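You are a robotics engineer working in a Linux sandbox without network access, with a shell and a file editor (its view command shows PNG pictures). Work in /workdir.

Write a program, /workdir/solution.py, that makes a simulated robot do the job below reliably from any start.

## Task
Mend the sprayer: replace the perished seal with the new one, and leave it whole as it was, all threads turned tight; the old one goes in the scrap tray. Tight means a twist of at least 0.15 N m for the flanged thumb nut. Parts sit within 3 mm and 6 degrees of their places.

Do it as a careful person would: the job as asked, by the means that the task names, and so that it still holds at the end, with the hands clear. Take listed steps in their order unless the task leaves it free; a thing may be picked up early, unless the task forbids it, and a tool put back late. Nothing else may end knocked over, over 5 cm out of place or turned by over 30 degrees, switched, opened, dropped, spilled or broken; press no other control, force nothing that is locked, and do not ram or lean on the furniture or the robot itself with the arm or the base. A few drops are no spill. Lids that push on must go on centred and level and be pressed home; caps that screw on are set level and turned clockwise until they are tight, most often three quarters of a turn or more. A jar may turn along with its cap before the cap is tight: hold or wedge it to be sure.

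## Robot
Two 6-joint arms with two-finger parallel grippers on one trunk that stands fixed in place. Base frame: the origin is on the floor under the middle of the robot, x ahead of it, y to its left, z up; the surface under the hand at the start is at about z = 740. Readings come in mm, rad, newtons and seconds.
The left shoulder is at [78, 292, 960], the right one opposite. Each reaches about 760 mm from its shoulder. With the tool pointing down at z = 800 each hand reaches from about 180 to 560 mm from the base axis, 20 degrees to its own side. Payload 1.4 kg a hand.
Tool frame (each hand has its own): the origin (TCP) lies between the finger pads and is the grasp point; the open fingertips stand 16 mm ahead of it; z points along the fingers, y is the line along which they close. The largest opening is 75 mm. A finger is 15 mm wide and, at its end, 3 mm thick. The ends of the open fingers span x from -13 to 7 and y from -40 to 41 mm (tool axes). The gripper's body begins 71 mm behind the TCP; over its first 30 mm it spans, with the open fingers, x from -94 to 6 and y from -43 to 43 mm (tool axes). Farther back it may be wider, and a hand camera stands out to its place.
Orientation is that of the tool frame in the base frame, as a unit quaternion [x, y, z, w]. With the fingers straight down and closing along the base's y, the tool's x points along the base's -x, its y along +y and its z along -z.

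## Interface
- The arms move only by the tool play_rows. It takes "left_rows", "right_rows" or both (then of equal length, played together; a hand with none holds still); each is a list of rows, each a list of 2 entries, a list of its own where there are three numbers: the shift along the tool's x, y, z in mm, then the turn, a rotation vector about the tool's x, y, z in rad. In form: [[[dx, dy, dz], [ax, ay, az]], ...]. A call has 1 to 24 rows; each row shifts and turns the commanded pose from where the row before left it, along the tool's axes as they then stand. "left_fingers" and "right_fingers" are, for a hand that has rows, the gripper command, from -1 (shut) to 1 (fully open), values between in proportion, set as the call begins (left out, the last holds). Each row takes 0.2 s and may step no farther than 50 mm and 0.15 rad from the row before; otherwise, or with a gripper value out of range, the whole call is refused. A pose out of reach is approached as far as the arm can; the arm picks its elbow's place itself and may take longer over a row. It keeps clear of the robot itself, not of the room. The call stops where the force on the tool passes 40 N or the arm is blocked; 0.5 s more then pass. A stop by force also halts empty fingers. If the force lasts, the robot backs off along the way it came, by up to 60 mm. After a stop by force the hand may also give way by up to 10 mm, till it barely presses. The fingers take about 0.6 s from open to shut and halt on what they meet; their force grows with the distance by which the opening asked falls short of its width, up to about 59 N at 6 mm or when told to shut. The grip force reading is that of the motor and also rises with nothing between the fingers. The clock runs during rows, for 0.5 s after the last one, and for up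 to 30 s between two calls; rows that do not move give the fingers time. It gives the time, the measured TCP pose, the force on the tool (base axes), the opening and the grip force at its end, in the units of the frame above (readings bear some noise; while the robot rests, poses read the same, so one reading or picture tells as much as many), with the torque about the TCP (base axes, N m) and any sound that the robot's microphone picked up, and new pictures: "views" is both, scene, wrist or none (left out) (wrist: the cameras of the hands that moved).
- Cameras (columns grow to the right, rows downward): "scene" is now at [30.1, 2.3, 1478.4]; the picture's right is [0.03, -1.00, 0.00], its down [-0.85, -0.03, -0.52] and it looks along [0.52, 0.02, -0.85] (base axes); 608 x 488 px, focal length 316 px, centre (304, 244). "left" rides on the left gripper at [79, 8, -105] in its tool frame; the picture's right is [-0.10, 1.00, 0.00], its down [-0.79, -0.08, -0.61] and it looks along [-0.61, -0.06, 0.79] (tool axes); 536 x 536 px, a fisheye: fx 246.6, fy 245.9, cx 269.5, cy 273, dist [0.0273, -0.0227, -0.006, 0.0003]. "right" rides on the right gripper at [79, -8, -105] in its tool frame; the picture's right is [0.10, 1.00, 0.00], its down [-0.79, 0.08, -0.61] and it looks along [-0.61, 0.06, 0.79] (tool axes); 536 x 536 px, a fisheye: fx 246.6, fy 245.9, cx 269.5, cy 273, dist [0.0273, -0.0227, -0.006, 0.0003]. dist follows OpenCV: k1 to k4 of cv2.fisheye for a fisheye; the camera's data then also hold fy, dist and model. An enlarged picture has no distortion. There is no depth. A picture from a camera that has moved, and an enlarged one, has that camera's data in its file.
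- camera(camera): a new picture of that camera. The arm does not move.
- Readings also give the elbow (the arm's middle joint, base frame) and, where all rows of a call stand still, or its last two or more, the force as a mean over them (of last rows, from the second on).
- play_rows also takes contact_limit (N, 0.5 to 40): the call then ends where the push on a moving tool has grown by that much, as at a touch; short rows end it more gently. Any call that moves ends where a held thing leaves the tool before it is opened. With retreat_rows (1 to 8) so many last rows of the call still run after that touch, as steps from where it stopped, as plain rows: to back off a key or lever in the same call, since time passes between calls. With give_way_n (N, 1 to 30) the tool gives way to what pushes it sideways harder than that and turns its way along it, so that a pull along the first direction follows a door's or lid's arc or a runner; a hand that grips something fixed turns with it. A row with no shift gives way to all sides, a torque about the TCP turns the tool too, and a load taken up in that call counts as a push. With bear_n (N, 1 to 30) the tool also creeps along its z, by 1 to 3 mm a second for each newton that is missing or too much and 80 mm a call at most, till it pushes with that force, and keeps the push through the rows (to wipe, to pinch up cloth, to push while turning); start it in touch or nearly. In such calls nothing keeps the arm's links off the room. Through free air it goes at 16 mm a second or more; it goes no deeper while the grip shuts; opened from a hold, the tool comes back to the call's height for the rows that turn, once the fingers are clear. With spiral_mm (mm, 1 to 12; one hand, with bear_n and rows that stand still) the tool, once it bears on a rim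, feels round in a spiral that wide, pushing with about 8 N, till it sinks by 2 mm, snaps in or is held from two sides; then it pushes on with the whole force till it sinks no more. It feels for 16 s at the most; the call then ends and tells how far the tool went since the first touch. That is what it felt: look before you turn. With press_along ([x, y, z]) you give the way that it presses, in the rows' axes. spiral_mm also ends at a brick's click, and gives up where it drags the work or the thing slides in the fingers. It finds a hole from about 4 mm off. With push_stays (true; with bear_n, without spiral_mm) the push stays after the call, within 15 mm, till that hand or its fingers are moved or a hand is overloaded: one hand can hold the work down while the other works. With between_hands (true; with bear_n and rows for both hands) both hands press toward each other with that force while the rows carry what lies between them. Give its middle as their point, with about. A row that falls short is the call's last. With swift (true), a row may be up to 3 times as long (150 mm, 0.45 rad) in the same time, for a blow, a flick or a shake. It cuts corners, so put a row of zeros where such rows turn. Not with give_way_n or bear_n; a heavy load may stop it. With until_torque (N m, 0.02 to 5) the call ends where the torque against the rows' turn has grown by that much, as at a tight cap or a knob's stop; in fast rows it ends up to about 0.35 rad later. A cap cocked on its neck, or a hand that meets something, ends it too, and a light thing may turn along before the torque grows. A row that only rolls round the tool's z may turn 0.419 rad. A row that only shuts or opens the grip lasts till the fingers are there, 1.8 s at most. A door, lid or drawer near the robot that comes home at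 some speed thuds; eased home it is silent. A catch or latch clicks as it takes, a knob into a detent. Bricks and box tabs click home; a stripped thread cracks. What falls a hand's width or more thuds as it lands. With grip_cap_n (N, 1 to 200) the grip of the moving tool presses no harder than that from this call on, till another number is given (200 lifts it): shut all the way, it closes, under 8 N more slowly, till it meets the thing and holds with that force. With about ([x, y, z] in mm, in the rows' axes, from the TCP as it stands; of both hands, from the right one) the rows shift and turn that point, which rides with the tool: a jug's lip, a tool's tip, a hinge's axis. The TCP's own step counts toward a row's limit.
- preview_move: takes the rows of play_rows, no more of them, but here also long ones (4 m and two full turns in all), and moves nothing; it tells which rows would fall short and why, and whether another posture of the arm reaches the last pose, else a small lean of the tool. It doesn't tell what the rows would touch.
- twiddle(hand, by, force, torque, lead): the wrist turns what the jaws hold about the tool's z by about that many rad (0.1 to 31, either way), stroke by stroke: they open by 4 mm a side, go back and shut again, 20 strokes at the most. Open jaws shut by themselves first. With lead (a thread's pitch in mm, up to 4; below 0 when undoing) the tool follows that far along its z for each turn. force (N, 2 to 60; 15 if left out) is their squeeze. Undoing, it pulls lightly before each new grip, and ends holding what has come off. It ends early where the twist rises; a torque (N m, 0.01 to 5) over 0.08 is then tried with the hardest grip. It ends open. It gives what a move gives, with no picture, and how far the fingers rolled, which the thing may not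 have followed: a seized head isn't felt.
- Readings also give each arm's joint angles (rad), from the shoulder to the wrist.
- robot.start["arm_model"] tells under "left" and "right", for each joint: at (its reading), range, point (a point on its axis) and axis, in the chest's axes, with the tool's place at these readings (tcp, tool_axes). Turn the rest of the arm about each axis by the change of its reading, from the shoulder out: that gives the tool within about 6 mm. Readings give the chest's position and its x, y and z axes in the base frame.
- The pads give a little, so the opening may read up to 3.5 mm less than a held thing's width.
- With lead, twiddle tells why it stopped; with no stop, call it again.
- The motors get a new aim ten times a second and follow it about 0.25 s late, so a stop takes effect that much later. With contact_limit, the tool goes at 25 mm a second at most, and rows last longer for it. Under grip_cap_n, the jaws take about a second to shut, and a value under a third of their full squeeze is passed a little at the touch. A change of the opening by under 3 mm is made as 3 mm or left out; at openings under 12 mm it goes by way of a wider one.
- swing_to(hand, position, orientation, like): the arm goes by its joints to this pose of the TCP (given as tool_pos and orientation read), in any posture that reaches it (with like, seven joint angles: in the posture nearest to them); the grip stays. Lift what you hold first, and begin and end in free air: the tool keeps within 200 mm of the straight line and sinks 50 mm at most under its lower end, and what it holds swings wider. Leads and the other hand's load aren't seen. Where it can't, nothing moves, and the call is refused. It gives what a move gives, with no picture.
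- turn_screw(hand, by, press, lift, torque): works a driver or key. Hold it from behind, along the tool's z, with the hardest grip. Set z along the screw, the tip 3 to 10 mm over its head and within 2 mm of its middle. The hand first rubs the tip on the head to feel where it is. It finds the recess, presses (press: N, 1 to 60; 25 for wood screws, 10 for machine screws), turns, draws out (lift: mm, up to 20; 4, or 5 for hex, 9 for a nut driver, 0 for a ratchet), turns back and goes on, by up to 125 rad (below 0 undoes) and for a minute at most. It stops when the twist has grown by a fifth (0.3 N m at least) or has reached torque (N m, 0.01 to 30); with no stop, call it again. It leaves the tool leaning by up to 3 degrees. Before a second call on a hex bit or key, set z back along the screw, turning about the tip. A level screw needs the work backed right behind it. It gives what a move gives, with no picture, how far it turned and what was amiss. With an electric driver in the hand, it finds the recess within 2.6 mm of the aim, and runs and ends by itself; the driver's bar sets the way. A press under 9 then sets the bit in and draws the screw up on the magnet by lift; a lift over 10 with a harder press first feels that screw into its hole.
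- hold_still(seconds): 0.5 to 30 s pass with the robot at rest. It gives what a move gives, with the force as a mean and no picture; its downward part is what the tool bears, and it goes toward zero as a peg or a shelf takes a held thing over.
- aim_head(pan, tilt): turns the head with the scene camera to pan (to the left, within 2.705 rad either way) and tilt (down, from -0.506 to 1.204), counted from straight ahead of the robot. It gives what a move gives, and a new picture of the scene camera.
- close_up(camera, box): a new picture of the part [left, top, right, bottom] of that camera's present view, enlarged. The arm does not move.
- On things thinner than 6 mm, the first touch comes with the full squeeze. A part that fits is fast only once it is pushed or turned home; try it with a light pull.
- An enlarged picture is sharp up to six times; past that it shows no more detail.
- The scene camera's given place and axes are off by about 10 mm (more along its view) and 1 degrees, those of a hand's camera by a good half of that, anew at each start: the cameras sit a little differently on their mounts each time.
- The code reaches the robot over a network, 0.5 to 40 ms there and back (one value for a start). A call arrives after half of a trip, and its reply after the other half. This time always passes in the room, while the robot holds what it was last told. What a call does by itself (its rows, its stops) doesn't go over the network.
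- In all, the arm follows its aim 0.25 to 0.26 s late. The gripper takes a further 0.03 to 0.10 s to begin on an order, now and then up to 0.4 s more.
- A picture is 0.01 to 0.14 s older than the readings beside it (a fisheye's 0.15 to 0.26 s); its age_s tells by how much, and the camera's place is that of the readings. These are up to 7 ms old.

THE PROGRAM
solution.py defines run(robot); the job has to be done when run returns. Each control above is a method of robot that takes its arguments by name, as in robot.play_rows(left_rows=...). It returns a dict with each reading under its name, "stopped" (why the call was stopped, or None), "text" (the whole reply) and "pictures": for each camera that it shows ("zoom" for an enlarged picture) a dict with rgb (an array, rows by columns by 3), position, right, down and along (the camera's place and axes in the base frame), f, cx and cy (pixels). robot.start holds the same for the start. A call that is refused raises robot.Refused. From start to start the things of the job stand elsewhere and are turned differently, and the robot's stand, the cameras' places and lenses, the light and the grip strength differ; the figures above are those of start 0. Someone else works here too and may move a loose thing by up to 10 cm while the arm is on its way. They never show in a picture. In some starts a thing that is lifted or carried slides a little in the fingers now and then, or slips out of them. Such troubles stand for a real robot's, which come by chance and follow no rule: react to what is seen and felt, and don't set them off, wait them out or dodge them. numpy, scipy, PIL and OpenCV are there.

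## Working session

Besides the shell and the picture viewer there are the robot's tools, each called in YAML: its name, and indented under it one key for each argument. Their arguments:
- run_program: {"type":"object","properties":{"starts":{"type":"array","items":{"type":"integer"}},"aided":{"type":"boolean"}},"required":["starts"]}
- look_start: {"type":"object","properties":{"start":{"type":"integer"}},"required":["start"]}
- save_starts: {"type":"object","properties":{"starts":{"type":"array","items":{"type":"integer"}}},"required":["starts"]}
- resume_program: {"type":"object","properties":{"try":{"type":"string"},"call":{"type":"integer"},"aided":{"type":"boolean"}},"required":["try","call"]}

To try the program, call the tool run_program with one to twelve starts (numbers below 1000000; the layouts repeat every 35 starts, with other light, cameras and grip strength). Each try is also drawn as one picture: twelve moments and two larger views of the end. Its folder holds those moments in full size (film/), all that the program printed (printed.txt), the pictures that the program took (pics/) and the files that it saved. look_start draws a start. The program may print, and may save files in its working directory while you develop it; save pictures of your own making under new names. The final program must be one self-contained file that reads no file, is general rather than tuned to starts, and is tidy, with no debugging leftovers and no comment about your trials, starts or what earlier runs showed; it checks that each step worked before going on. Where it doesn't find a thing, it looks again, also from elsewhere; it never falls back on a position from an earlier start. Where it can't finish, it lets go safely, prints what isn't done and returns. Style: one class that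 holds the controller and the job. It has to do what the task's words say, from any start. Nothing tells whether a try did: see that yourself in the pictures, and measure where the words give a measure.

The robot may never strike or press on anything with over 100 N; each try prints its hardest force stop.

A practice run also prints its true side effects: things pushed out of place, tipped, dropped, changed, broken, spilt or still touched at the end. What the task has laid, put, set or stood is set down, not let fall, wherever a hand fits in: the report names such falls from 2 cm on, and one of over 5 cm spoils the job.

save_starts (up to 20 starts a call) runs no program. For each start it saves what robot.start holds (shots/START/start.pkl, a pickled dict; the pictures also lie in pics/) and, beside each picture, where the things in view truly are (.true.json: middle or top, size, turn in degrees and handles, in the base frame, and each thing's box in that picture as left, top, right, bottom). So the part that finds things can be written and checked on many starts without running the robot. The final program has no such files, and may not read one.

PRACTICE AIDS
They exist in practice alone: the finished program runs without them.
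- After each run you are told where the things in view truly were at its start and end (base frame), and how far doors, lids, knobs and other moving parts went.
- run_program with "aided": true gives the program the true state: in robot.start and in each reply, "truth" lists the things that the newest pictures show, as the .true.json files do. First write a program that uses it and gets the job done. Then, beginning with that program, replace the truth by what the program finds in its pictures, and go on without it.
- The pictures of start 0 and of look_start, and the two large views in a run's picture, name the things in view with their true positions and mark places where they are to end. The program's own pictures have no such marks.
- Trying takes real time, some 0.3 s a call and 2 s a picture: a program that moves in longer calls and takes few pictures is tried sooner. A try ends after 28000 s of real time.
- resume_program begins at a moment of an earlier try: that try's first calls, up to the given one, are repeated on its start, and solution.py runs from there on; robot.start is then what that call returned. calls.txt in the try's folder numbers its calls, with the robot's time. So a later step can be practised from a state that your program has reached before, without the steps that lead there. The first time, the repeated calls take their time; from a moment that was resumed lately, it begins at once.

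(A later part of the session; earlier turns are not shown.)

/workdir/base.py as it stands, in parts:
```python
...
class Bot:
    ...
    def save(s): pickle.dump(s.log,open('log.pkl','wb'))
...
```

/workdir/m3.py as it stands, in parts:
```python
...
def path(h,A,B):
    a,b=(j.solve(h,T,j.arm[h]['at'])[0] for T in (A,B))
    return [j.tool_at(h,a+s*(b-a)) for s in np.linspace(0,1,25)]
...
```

```bash
cd /workdir && sed -n 1250,1525p solution.py
```

```text
                ways = ((helper, lean) for lean in (0.25, 0.1, 0.5) for helper in HANDS[::-1]
                        if self.tray_heading(helper, lambda at, h: self.pinch(at, h, lean)) is not None)
                helper, lean = next(ways, (None, None))
                if helper is None:
                    break
                if holds:
                    self.lay_down(hand, helper, lean)
                self.fetch("old seal", helper, lean)
                continue
            self.travel(hand, self.holding(hand, at + 60 * UP, heading))
            tray = self.spot(self.look(hand), "tray", at, 120)
            self.lying["tray"] = self.search("tray", at) if tray is None else tray
            self.use(hand)
            if tray is not None and np.linalg.norm(tray[:2, 3] - at[:2]) < 20:
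                if self.set_down(hand, np.r_[tray[:2, 3], 4], heading):
                    self.check_lying(hand, "old seal")
                    return
        raise Unfinished("the tray could not be reached")

    def scrapped(self):
        if "old seal" not in self.lying:
            return False
        return np.abs(self.apply(self.inverse(self.lying["tray"]), self.lying["old seal"][:3, 3])[:2]).max() < 45

    # ------------------------------------------------------------------ parts on the stem

    def over_stem(self, z, heading=None):
        return self.pinch(z * UP, self.facing if heading is None else heading, self.lean)

    def sight_on_stem(self, name):
        """Look at the stem; gives the pose of a part that is on it and notes it in the stack, or None."""
        hand, part = self.hand, self.parts[name]
        self.use(hand)
        self.release(hand, name)
        self.travel(hand, self.over_stem(part["seat"] + part["height"] + (10 if name == "nut" else 22)))
        views, stem = self.observe(hand, (part["seat"] + 12) * UP, 50), [(-1, 4.8, 0, STEM_TOP - part["seat"])]
        guesses = [self.pose(at=z * UP) for z in (part["seat"], part["seat"] + 7)]
        if name == "ring":
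            stem.append((-1, 20, 0, 10))
            aside = self.circle(1, 0)[0][::2]
            guesses += [self.pose(0.25 * np.cross(UP, way), 5 * way + (part["seat"] + 5) * UP) for way in aside]
        pose = self.fit_part(views[1], name, guesses, (10, 10, 10, 0.1, 0.1, 0.01), 0.06, stem)
        seen = None if pose is None else self.inverse(views[1]["pose"]) @ pose
        self.stack = [other for other in self.stack if other != name] + [name] * (pose is not None)
        self.sight_stand(hand, views)
        return None if pose is None else views[1]["pose"] @ seen

    def take_off(self, name):
        """Lift the topmost part off the stem.

        The ring collapses as it leaves the stem and then sinks in the grip, so it is taken deep and lifted briskly.
        """
        hand, part, sinks = self.hand, self.parts[name], 8 * (name == "ring")
        height, width, _ = part["grip"]
        for _ in range(4):
            pose = self.sight_on_stem(name)
            if pose is None:
                return self.locate(name, np.zeros(3))
            if name == "nut":
                return self.unscrew(pose[2, 3])
            tool = self.over_stem(part["seat"] - 10 if sinks else pose[2, 3] + height)
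            self.settle(hand, self.over_stem(pose[2, 3] + part["height"] + 4), 1.5, tries=2)
            if not (self.settle(hand, tool, 0.8, speed=10, tries=5) and self.grip(hand, name)):
                height += 1.5 * np.sign(self.now[hand + "_grip_width"] - width)
            elif self.lift_off(name, pose[2, 3] - sinks, 25 if sinks else 10):
                return
        raise Unfinished(f"the {name} could not be lifted off")

    def lift_off(self, name, z, speed):
        """Draw the gripped part, whose foot is at height z, up; tells whether it has come clear of the stem."""
        hand, tool = self.hand, self.tool(self.hand)
        self.held[hand] = name, self.inverse(tool) @ self.pose(at=z * UP)
        self.stack.remove(name)
        self.move(hand, self.nudged(tool, (STEM_TOP + 16 - z) * UP), speed=speed, free=False)
        self.sight_held(hand, self.observe(hand, self.held_at(hand)))
        if self.held_at(hand)[2] > STEM_TOP + 3:
            return True
        self.lower(hand, self.holding(hand, z * UP, self.bearing(hand, tool)), 0)
        self.stack.append(name)
        self.held[hand] = None
        return False

    def align(self):
        """See the held part and the stem in one picture; tells whether both were seen."""
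        views = self.observe(self.hand, (STEM_TOP - 4) * UP, 58)
        return self.sight_held(self.hand, views) and self.sight_stand(self.hand, views)

    def thread_on(self):
        """Bring the held part over the stem and feel it in; tells whether it has entered."""
        hand, name = self.hand, self.held[self.hand][0]
        mouth = (PARTS["face"]["seat"] + PARTS["face"]["height"] if name == "ring" else STEM_TOP) * UP
        self.travel(hand, self.holding(hand, (STEM_TOP + 22) * UP, self.facing))
        self.align()
        for attempt, (radius, angle) in enumerate([(0, 0), (0, 0)] + [(2.2, k * 2.4) for k in range(7)]):
            at = mouth + radius * np.array([np.cos(self.facing + angle), np.sin(self.facing + angle), 0])
            self.settle(hand, self.holding(hand, at + 5 * UP, self.facing), 1.0, 10, 4)
            if attempt % 3 != 2 and not self.align() and attempt < 2:
                continue
            self.settle(hand, self.holding(hand, at + 3 * UP, self.facing), 0.5, 8)
            self.move(hand, self.holding(hand, at - 7 * UP, self.facing), speed=3, free=False)
            if self.held_at(hand)[2] < mouth[2] - 4.5:
                return True
        self.move(hand, self.holding(hand, (STEM_TOP + 22) * UP, self.facing), speed=10)
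        return False

    def put_on(self, name):
        """Put the held part on the stem and let it down to its seat."""
        hand = self.hand
        if not self.thread_on():
            self.lay_down(hand, hand, self.lean)
            return
        z = THREAD_TOP if name == "nut" else self.parts[name]["seat"]
        self.lower(hand, self.holding(hand, z * UP, self.facing))
        self.stack.append(name)
        self.held[hand] = None

    def seated(self, name):
        """Look whether a part sits in its place on the stem."""
        pose = self.sight_on_stem(name)
        return (pose is not None and np.abs(pose[:3, 3] - self.parts[name]["seat"] * UP).max() < 2.5
                and pose[2, 2] > np.cos(0.07))

    # ------------------------------------------------------------------ the nut

    def swing(self, z, heading, rise=0.0, rate=0.14, free=True, **options):
        """Turn the hand about the stem to a heading, with the fingertips at height z."""
        start = self.bearing(self.hand, self.tool(self.hand))
        shares = np.linspace(0, 1, int(abs(heading - start) / rate) + 3)[1:]
        path = [self.over_stem(z + share * rise, start + share * (heading - start)) for share in shares]
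        return self.follow(self.hand, path, free, **options)

    def grip_nut(self, z, heading, hard=False):
        """Take a new hold of the nut, whose foot is at height z."""
        hand, z = self.hand, z + PARTS["nut"]["grip"][0]
        for _ in range(3):
            self.release(hand, "nut")
            self.swing(z, heading)
            self.settle(hand, self.over_stem(z, heading), 1.2, tries=3)
            if self.grip(hand, "nut", hard):
                return
            z += 3
        raise Unfinished("the nut could not be gripped")

    def comes_away(self):
        """Pull lightly at the gripped nut; tells whether it follows."""
        tool = self.tool(self.hand)
        self.move(self.hand, self.nudged(tool, 8 * UP), speed=5, free=False)
        if self.tool(self.hand)[2, 3] - tool[2, 3] > 4:
            return True
        self.move(self.hand, tool, speed=5, free=False)
        return False

    def unscrew(self, z):
        """Turn the nut, whose foot is at height z, off its thread, stroke by stroke, and lift it off."""
        hand, (low, high) = self.hand, self.stroke
        for heading in (high, low):
            self.swing(154, heading)
            self.sight_stand(hand, self.observe(hand, 125 * UP))
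        self.move(hand, self.over_stem(z + 7, low), speed=10)
        rise = PITCH * (high - low) / (2 * np.pi)
        for stroke in range(int(14 * PITCH / rise)):
            self.grip_nut(z, low, hard=stroke == 0)
            loose = {"until_torque": TIGHT} if z > PARTS["nut"]["seat"] + 3 else {}
            spun = self.swing(z + 7, high, rise, free=False, **loose)
            z = min(z + rise, THREAD_TOP)
            if (z > THREAD_TOP - 1.2 or not spun) and self.comes_away() and self.lift_off("nut", z + 6, 10):
                self.swing(STEM_TOP + 23, self.facing)
                return
        raise Unfinished("the nut does not come off")

    def twist(self):
        """The torque against a clockwise turn of the working hand."""
        return self.now[self.hand + "_ft_torque"][2]

    def tighten(self, z, friction):
        """Turn the gripped nut on in small steps; tells whether it bears the full twist."""
        start, twists = self.bearing(self.hand, self.tool(self.hand)), [0.0]
        for turn in np.arange(0.07, 0.95, 0.07):
            self.follow(self.hand, [self.over_stem(z + 7, start - turn)] * 2, free=False)
            twists.append(self.twist() - friction)
            if np.mean(twists[-2:]) > TIGHT:
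                return True
        return False

    def screw_on(self):
        """Turn the gripped nut down its thread, stroke by stroke; tells whether it got tight."""
        (low, high), z, seat, idle = self.stroke, THREAD_TOP, PARTS["nut"]["seat"], [0.0]
        fall = PITCH * (high - low) / (2 * np.pi)
        for _ in range(int(12 * PITCH / fall)):
            spun = self.swing(z + 5, low, -fall, free=False, until_torque=TIGHT)
            if spun:
                z = max(z - fall, seat - 1.5)
                idle.append(self.twist())
            down = not spun or z < seat - 1
            self.grip_nut(max(z, seat), high, hard=down)
            if down and self.tighten(max(z, seat), max(0, np.median(idle))):
                return True
        return False

    # ------------------------------------------------------------------ the job

    def remove(self, name):
        """Get the topmost part off the sprayer and laid down; tells whether it then lies where it should."""
        if name in self.stack:
            self.choose_hand(self.lying["tray"][:3, 3] if name == "old seal" else None)
            self.take_off(name)
        if name == "old seal" and name not in self.stack and not self.scrapped():
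            self.scrap()
        elif self.held[self.hand]:
            self.lay_down(self.hand, self.hand, self.lean)
        return self.scrapped() if name == "old seal" else name in self.lying

    def mount_part(self, name):
        """Get a part onto the sprayer; tells whether it then sits in its place."""
        if name in self.stack:
            self.take_off(name)
        elif name in self.lying:
            self.choose_hand(self.lying[name][:3, 3])
            self.fetch(name, self.hand, self.lean)
        if not self.held[self.hand]:
            return False
        self.put_on(name)
        return name in self.stack and (name != "nut" or self.screw_on()) and self.seated(name)

    def persist(self, step, name):
        """Repeat a step until it has worked, finding the part again whenever it slips from the fingers."""
        setbacks = 0
        for _ in range(7):
            try:
                if step(name):
                    return
            except Dropped:
                hand = self.active
                at = self.held_at(hand)
                self.release(hand, name)
                if self.tool(hand)[2, 3] < 170:
                    self.travel(hand, self.raised(hand, self.tool(hand), 170))
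                self.locate(name, at)
            except Unfinished:
                setbacks += 1
                if setbacks == 3:
                    raise
        raise Unfinished(f"the {name} could not be brought to its place")

    def let_go(self):
        """Lay down what the hands hold and take them clear, as far as that can be done."""
        for hand in sorted(HANDS, key=lambda hand: hand != self.active):
            with suppress(Unfinished, Dropped, self.robot.Refused):
                if self.held[hand]:
                    self.lay_down(hand, hand, self.lean)
            self.held[hand] = None
            with suppress(Unfinished, self.robot.Refused):
                self.fingers(hand, 75)
                self.park(hand)

    def mend(self):
        """Do the whole job, or let go and tell what is left of it."""
        steps = [(self.remove, name, f"take the {name} off") for name in self.stack[::-1]]
        steps += [(self.mount_part, name, f"fit the {name}") for name in ("new seal", *ABOVE_SEAL)]
        try:
            self.prepare()
            while steps:
                self.persist(*steps[0][:2])
                del steps[0]
            self.use(None)
            print("The sprayer is mended and the old seal lies in the scrap tray.")
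        except (Unfinished, self.robot.Refused) as trouble:
            print(f"Stopped: {trouble}. Not done: {', '.join(step[2] for step in steps) or 'clear the hands'}.")
            self.let_go()


def run(robot):
    SprayerJob(robot).mend()
```

```bash
cd /workdir && for d in runs/047_*; do echo $d $(ls $d/pics | wc -l) scene: $(ls $d/pics | grep scene | grep png | tr '\n' ' '); done; ls runs/047_start20021/pics | head -20; awk '{$1="";$2="";$3="";print}' runs/047_*/calls.txt | sort | uniq -c | sort -rn | head -20
```

```text
runs/047_start20021 260 scene: 000_scene.png 006_scene.png 008_scene.png 010_scene.png 012_scene.png 455_scene.png
runs/047_start21004 242 scene: 000_scene.png 006_scene.png 008_scene.png 010_scene.png 012_scene.png 182_scene.png 246_scene.png
runs/047_start22026 230 scene: 000_scene.png 006_scene.png 008_scene.png 010_scene.png 012_scene.png
runs/047_start23011 244 scene: 000_scene.png 006_scene.png 008_scene.png 010_scene.png 012_scene.png 242_scene.png
runs/047_start24029 234 scene: 000_scene.png 006_scene.png 008_scene.png 010_scene.png 012_scene.png
runs/047_start25028 254 scene: 000_scene.png 006_scene.png 008_scene.png 010_scene.png 012_scene.png 283_scene.png
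runs/047_start26015 278 scene: 000_scene.png 006_scene.png 008_scene.png 010_scene.png 012_scene.png 196_scene.png 280_scene.png 313_scene.png 483_scene.png
runs/047_start27033 248 scene: 000_scene.png 006_scene.png 008_scene.png 010_scene.png 012_scene.png 258_scene.png 291_scene.png
runs/047_start28015 254 scene: 000_scene.png 006_scene.png 008_scene.png 010_scene.png 012_scene.png 250_scene.png
runs/047_start29032 218 scene: 000_scene.png 006_scene.png 008_scene.png 010_scene.png 012_scene.png
runs/047_start30035 230 scene: 000_scene.png 006_scene.png 008_scene.png 010_scene.png 012_scene.png
runs/047_start31042 248 scene: 000_scene.png 006_scene.png 008_scene.png 010_scene.png 012_scene.png
000_left.json
000_left.png
000_right.json
000_right.png
000_scene.json
000_scene.png
006_scene.json
006_scene.png
007_zoom.json
007_zoom.png
008_scene.json
008_scene.png
009_zoom.json
009_zoom.png
010_scene.json
010_scene.png
011_zoom.json
011_zoom.png
012_scene.json
012_scene.png
   5173    play_rows
    834    preview_move
    761    camera
    673    close_up
```

```bash
cd /workdir && cat > sheet.py <<'E'
import sys,glob,os
from PIL import Image,ImageDraw
for d in sys.argv[1:]:
    fs=sorted(glob.glob(d+'/pics/*_zoom.png'))[7:]
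    S=150;C=10
    im=Image.new('RGB',(S*C,S*((len(fs)+C-1)//C)))
    for i,f in enumerate(fs):
        t=Image.open(f).convert('RGB').resize((S,S),Image.LANCZOS)
        dr=ImageDraw.Draw(t);dr.rectangle((0,0,26,12),fill='black');dr.text((2,0),os.path.basename(f)[:3],fill='yellow')
        im.paste(t,(i%C*S,i//C*S))
    im.save('/tmp/sheet_'+d.split('start')[-1]+'.png')
E
python3 sheet.py runs/047_*; ls /tmp/sheet_*
```

```text
/tmp/sheet_20021.png
/tmp/sheet_21004.png
/tmp/sheet_22026.png
/tmp/sheet_23011.png
/tmp/sheet_24029.png
/tmp/sheet_25028.png
/tmp/sheet_26015.png
/tmp/sheet_27033.png
/tmp/sheet_28015.png
/tmp/sheet_29032.png
/tmp/sheet_30035.png
/tmp/sheet_31042.png
```

View /tmp/sheet_20021.png

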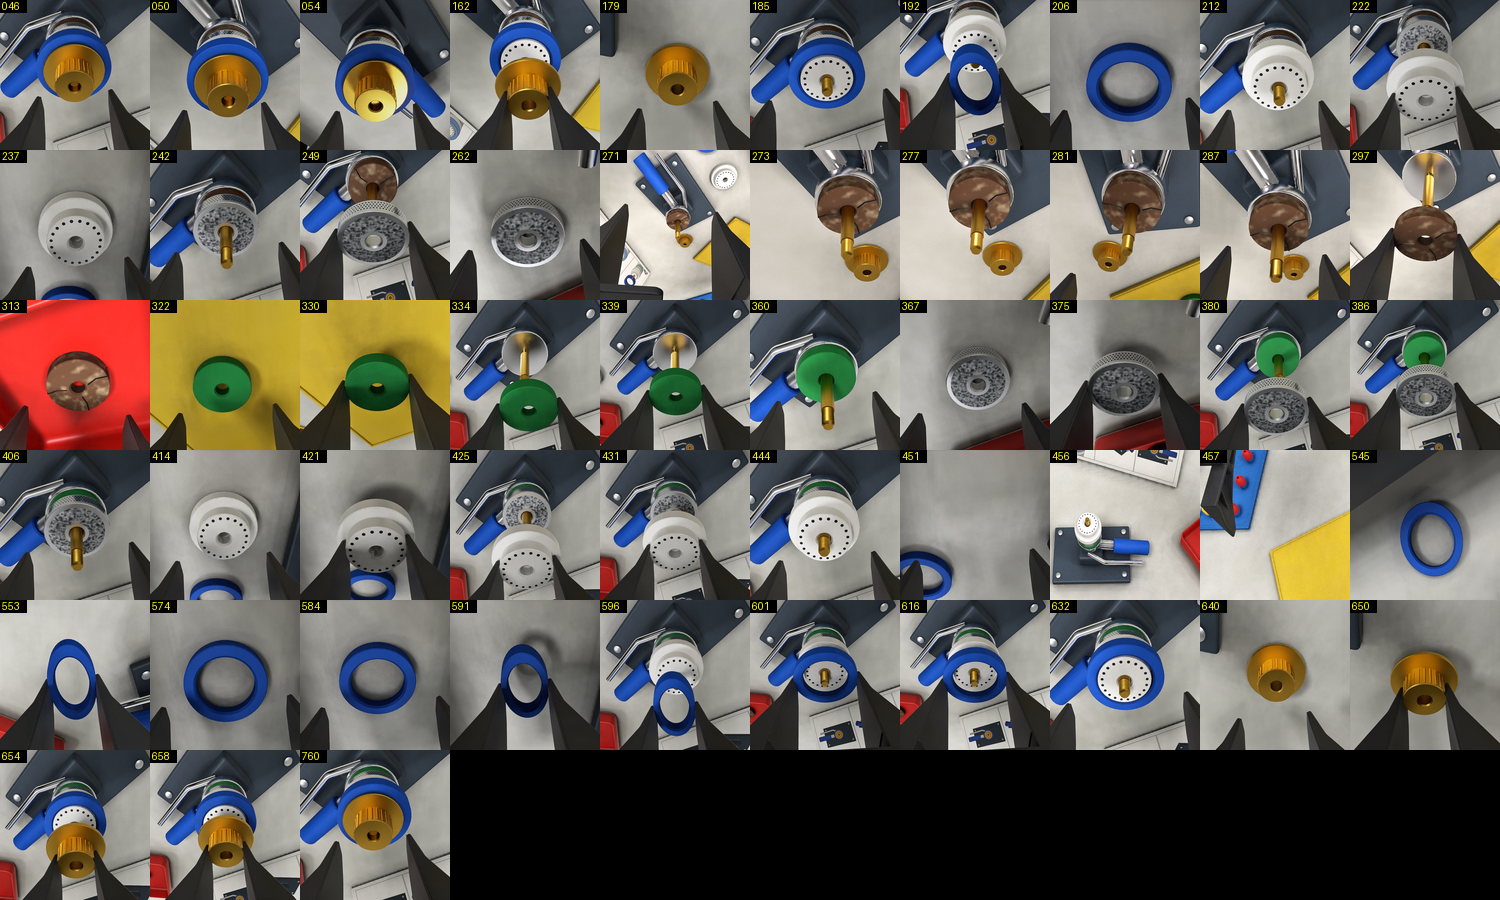

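View /tmp/sheet_26015.png

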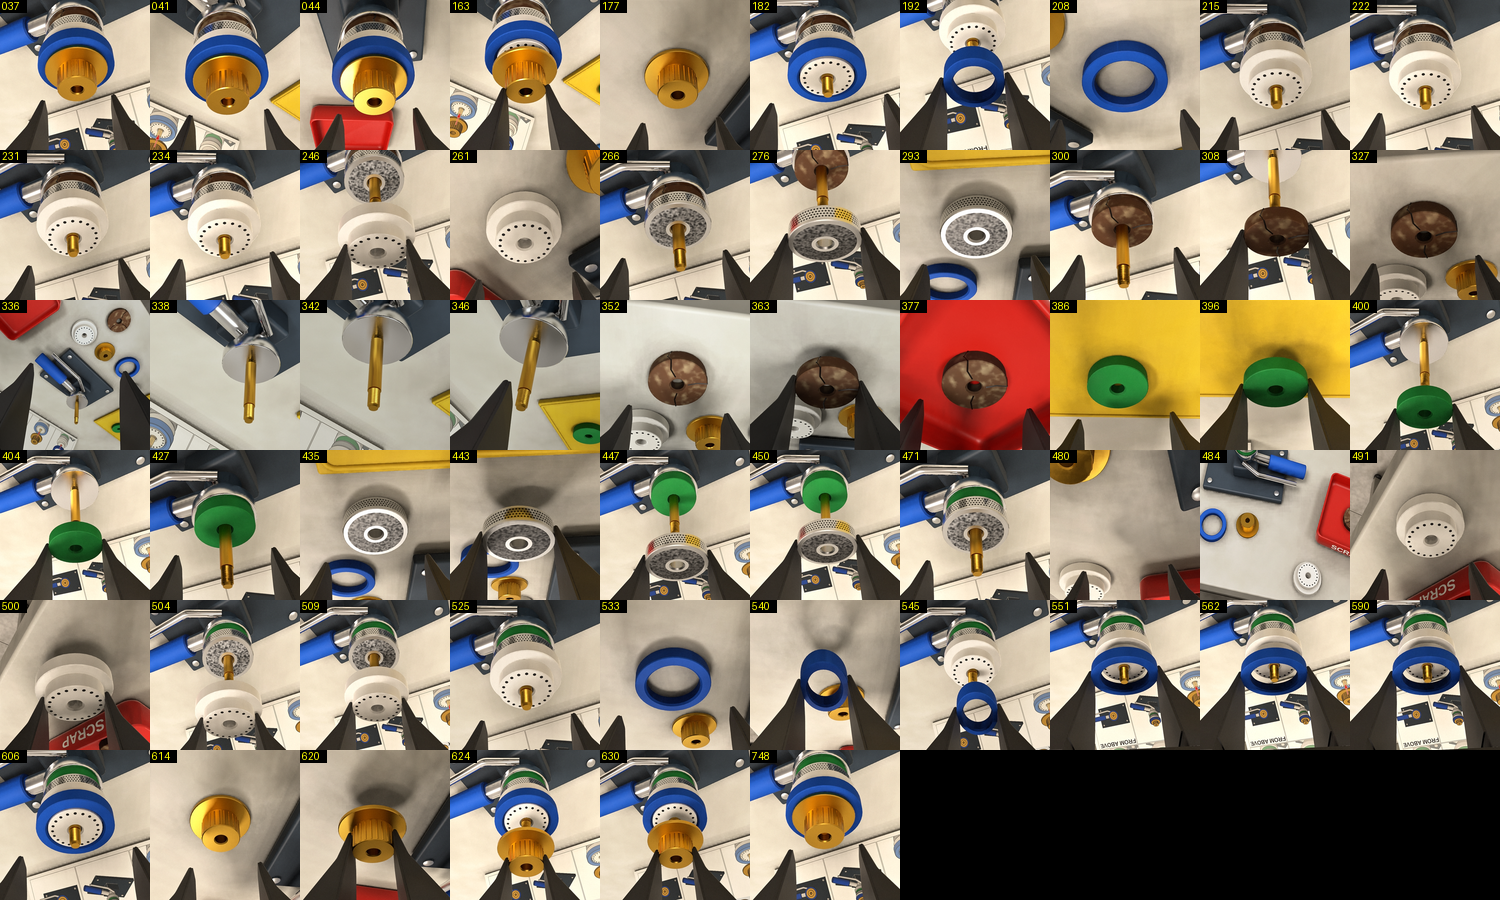

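```bash
cd /workdir && cat > sheet2.py <<'E'
import sys,glob,os
from PIL import Image,ImageDraw
out=sys.argv[1]
S=118;C=14
ims=[]
for d in sys.argv[2:]:
    fs=sorted(glob.glob(d+'/pics/*_zoom.png'))[9:]
    im=Image.new('RGB',(S*C,16+S*((len(fs)+C-1)//C)))
    ImageDraw.Draw(im).text((2,2),d,fill='white')
    for i,f in enumerate(fs):
        t=Image.open(f).convert('RGB').resize((S,S),Image.LANCZOS)
        dr=ImageDraw.Draw(t);dr.rectangle((0,0,22,11),fill='black');dr.text((2,0),os.path.basename(f)[:3],fill='yellow')
        im.paste(t,(i%C*S,16+i//C*S))
    ims.append(im)
W=Image.new('RGB',(S*C,sum(i.height for i in ims)));y=0
for i in ims: W.paste(i,(0,y));y+=i.height
W.save(out)
E
r=runs/047_start; python3 sheet2.py /tmp/a.png ${r}21004 ${r}22026; python3 sheet2.py /tmp/b.png ${r}23011 ${r}24029; python3 sheet2.py /tmp/c.png ${r}25028 ${r}27033; python3 sheet2.py /tmp/d.png ${r}28015 ${r}29032; python3 sheet2.py /tmp/e.png ${r}30035 ${r}31042
```

```text
(no output)
```

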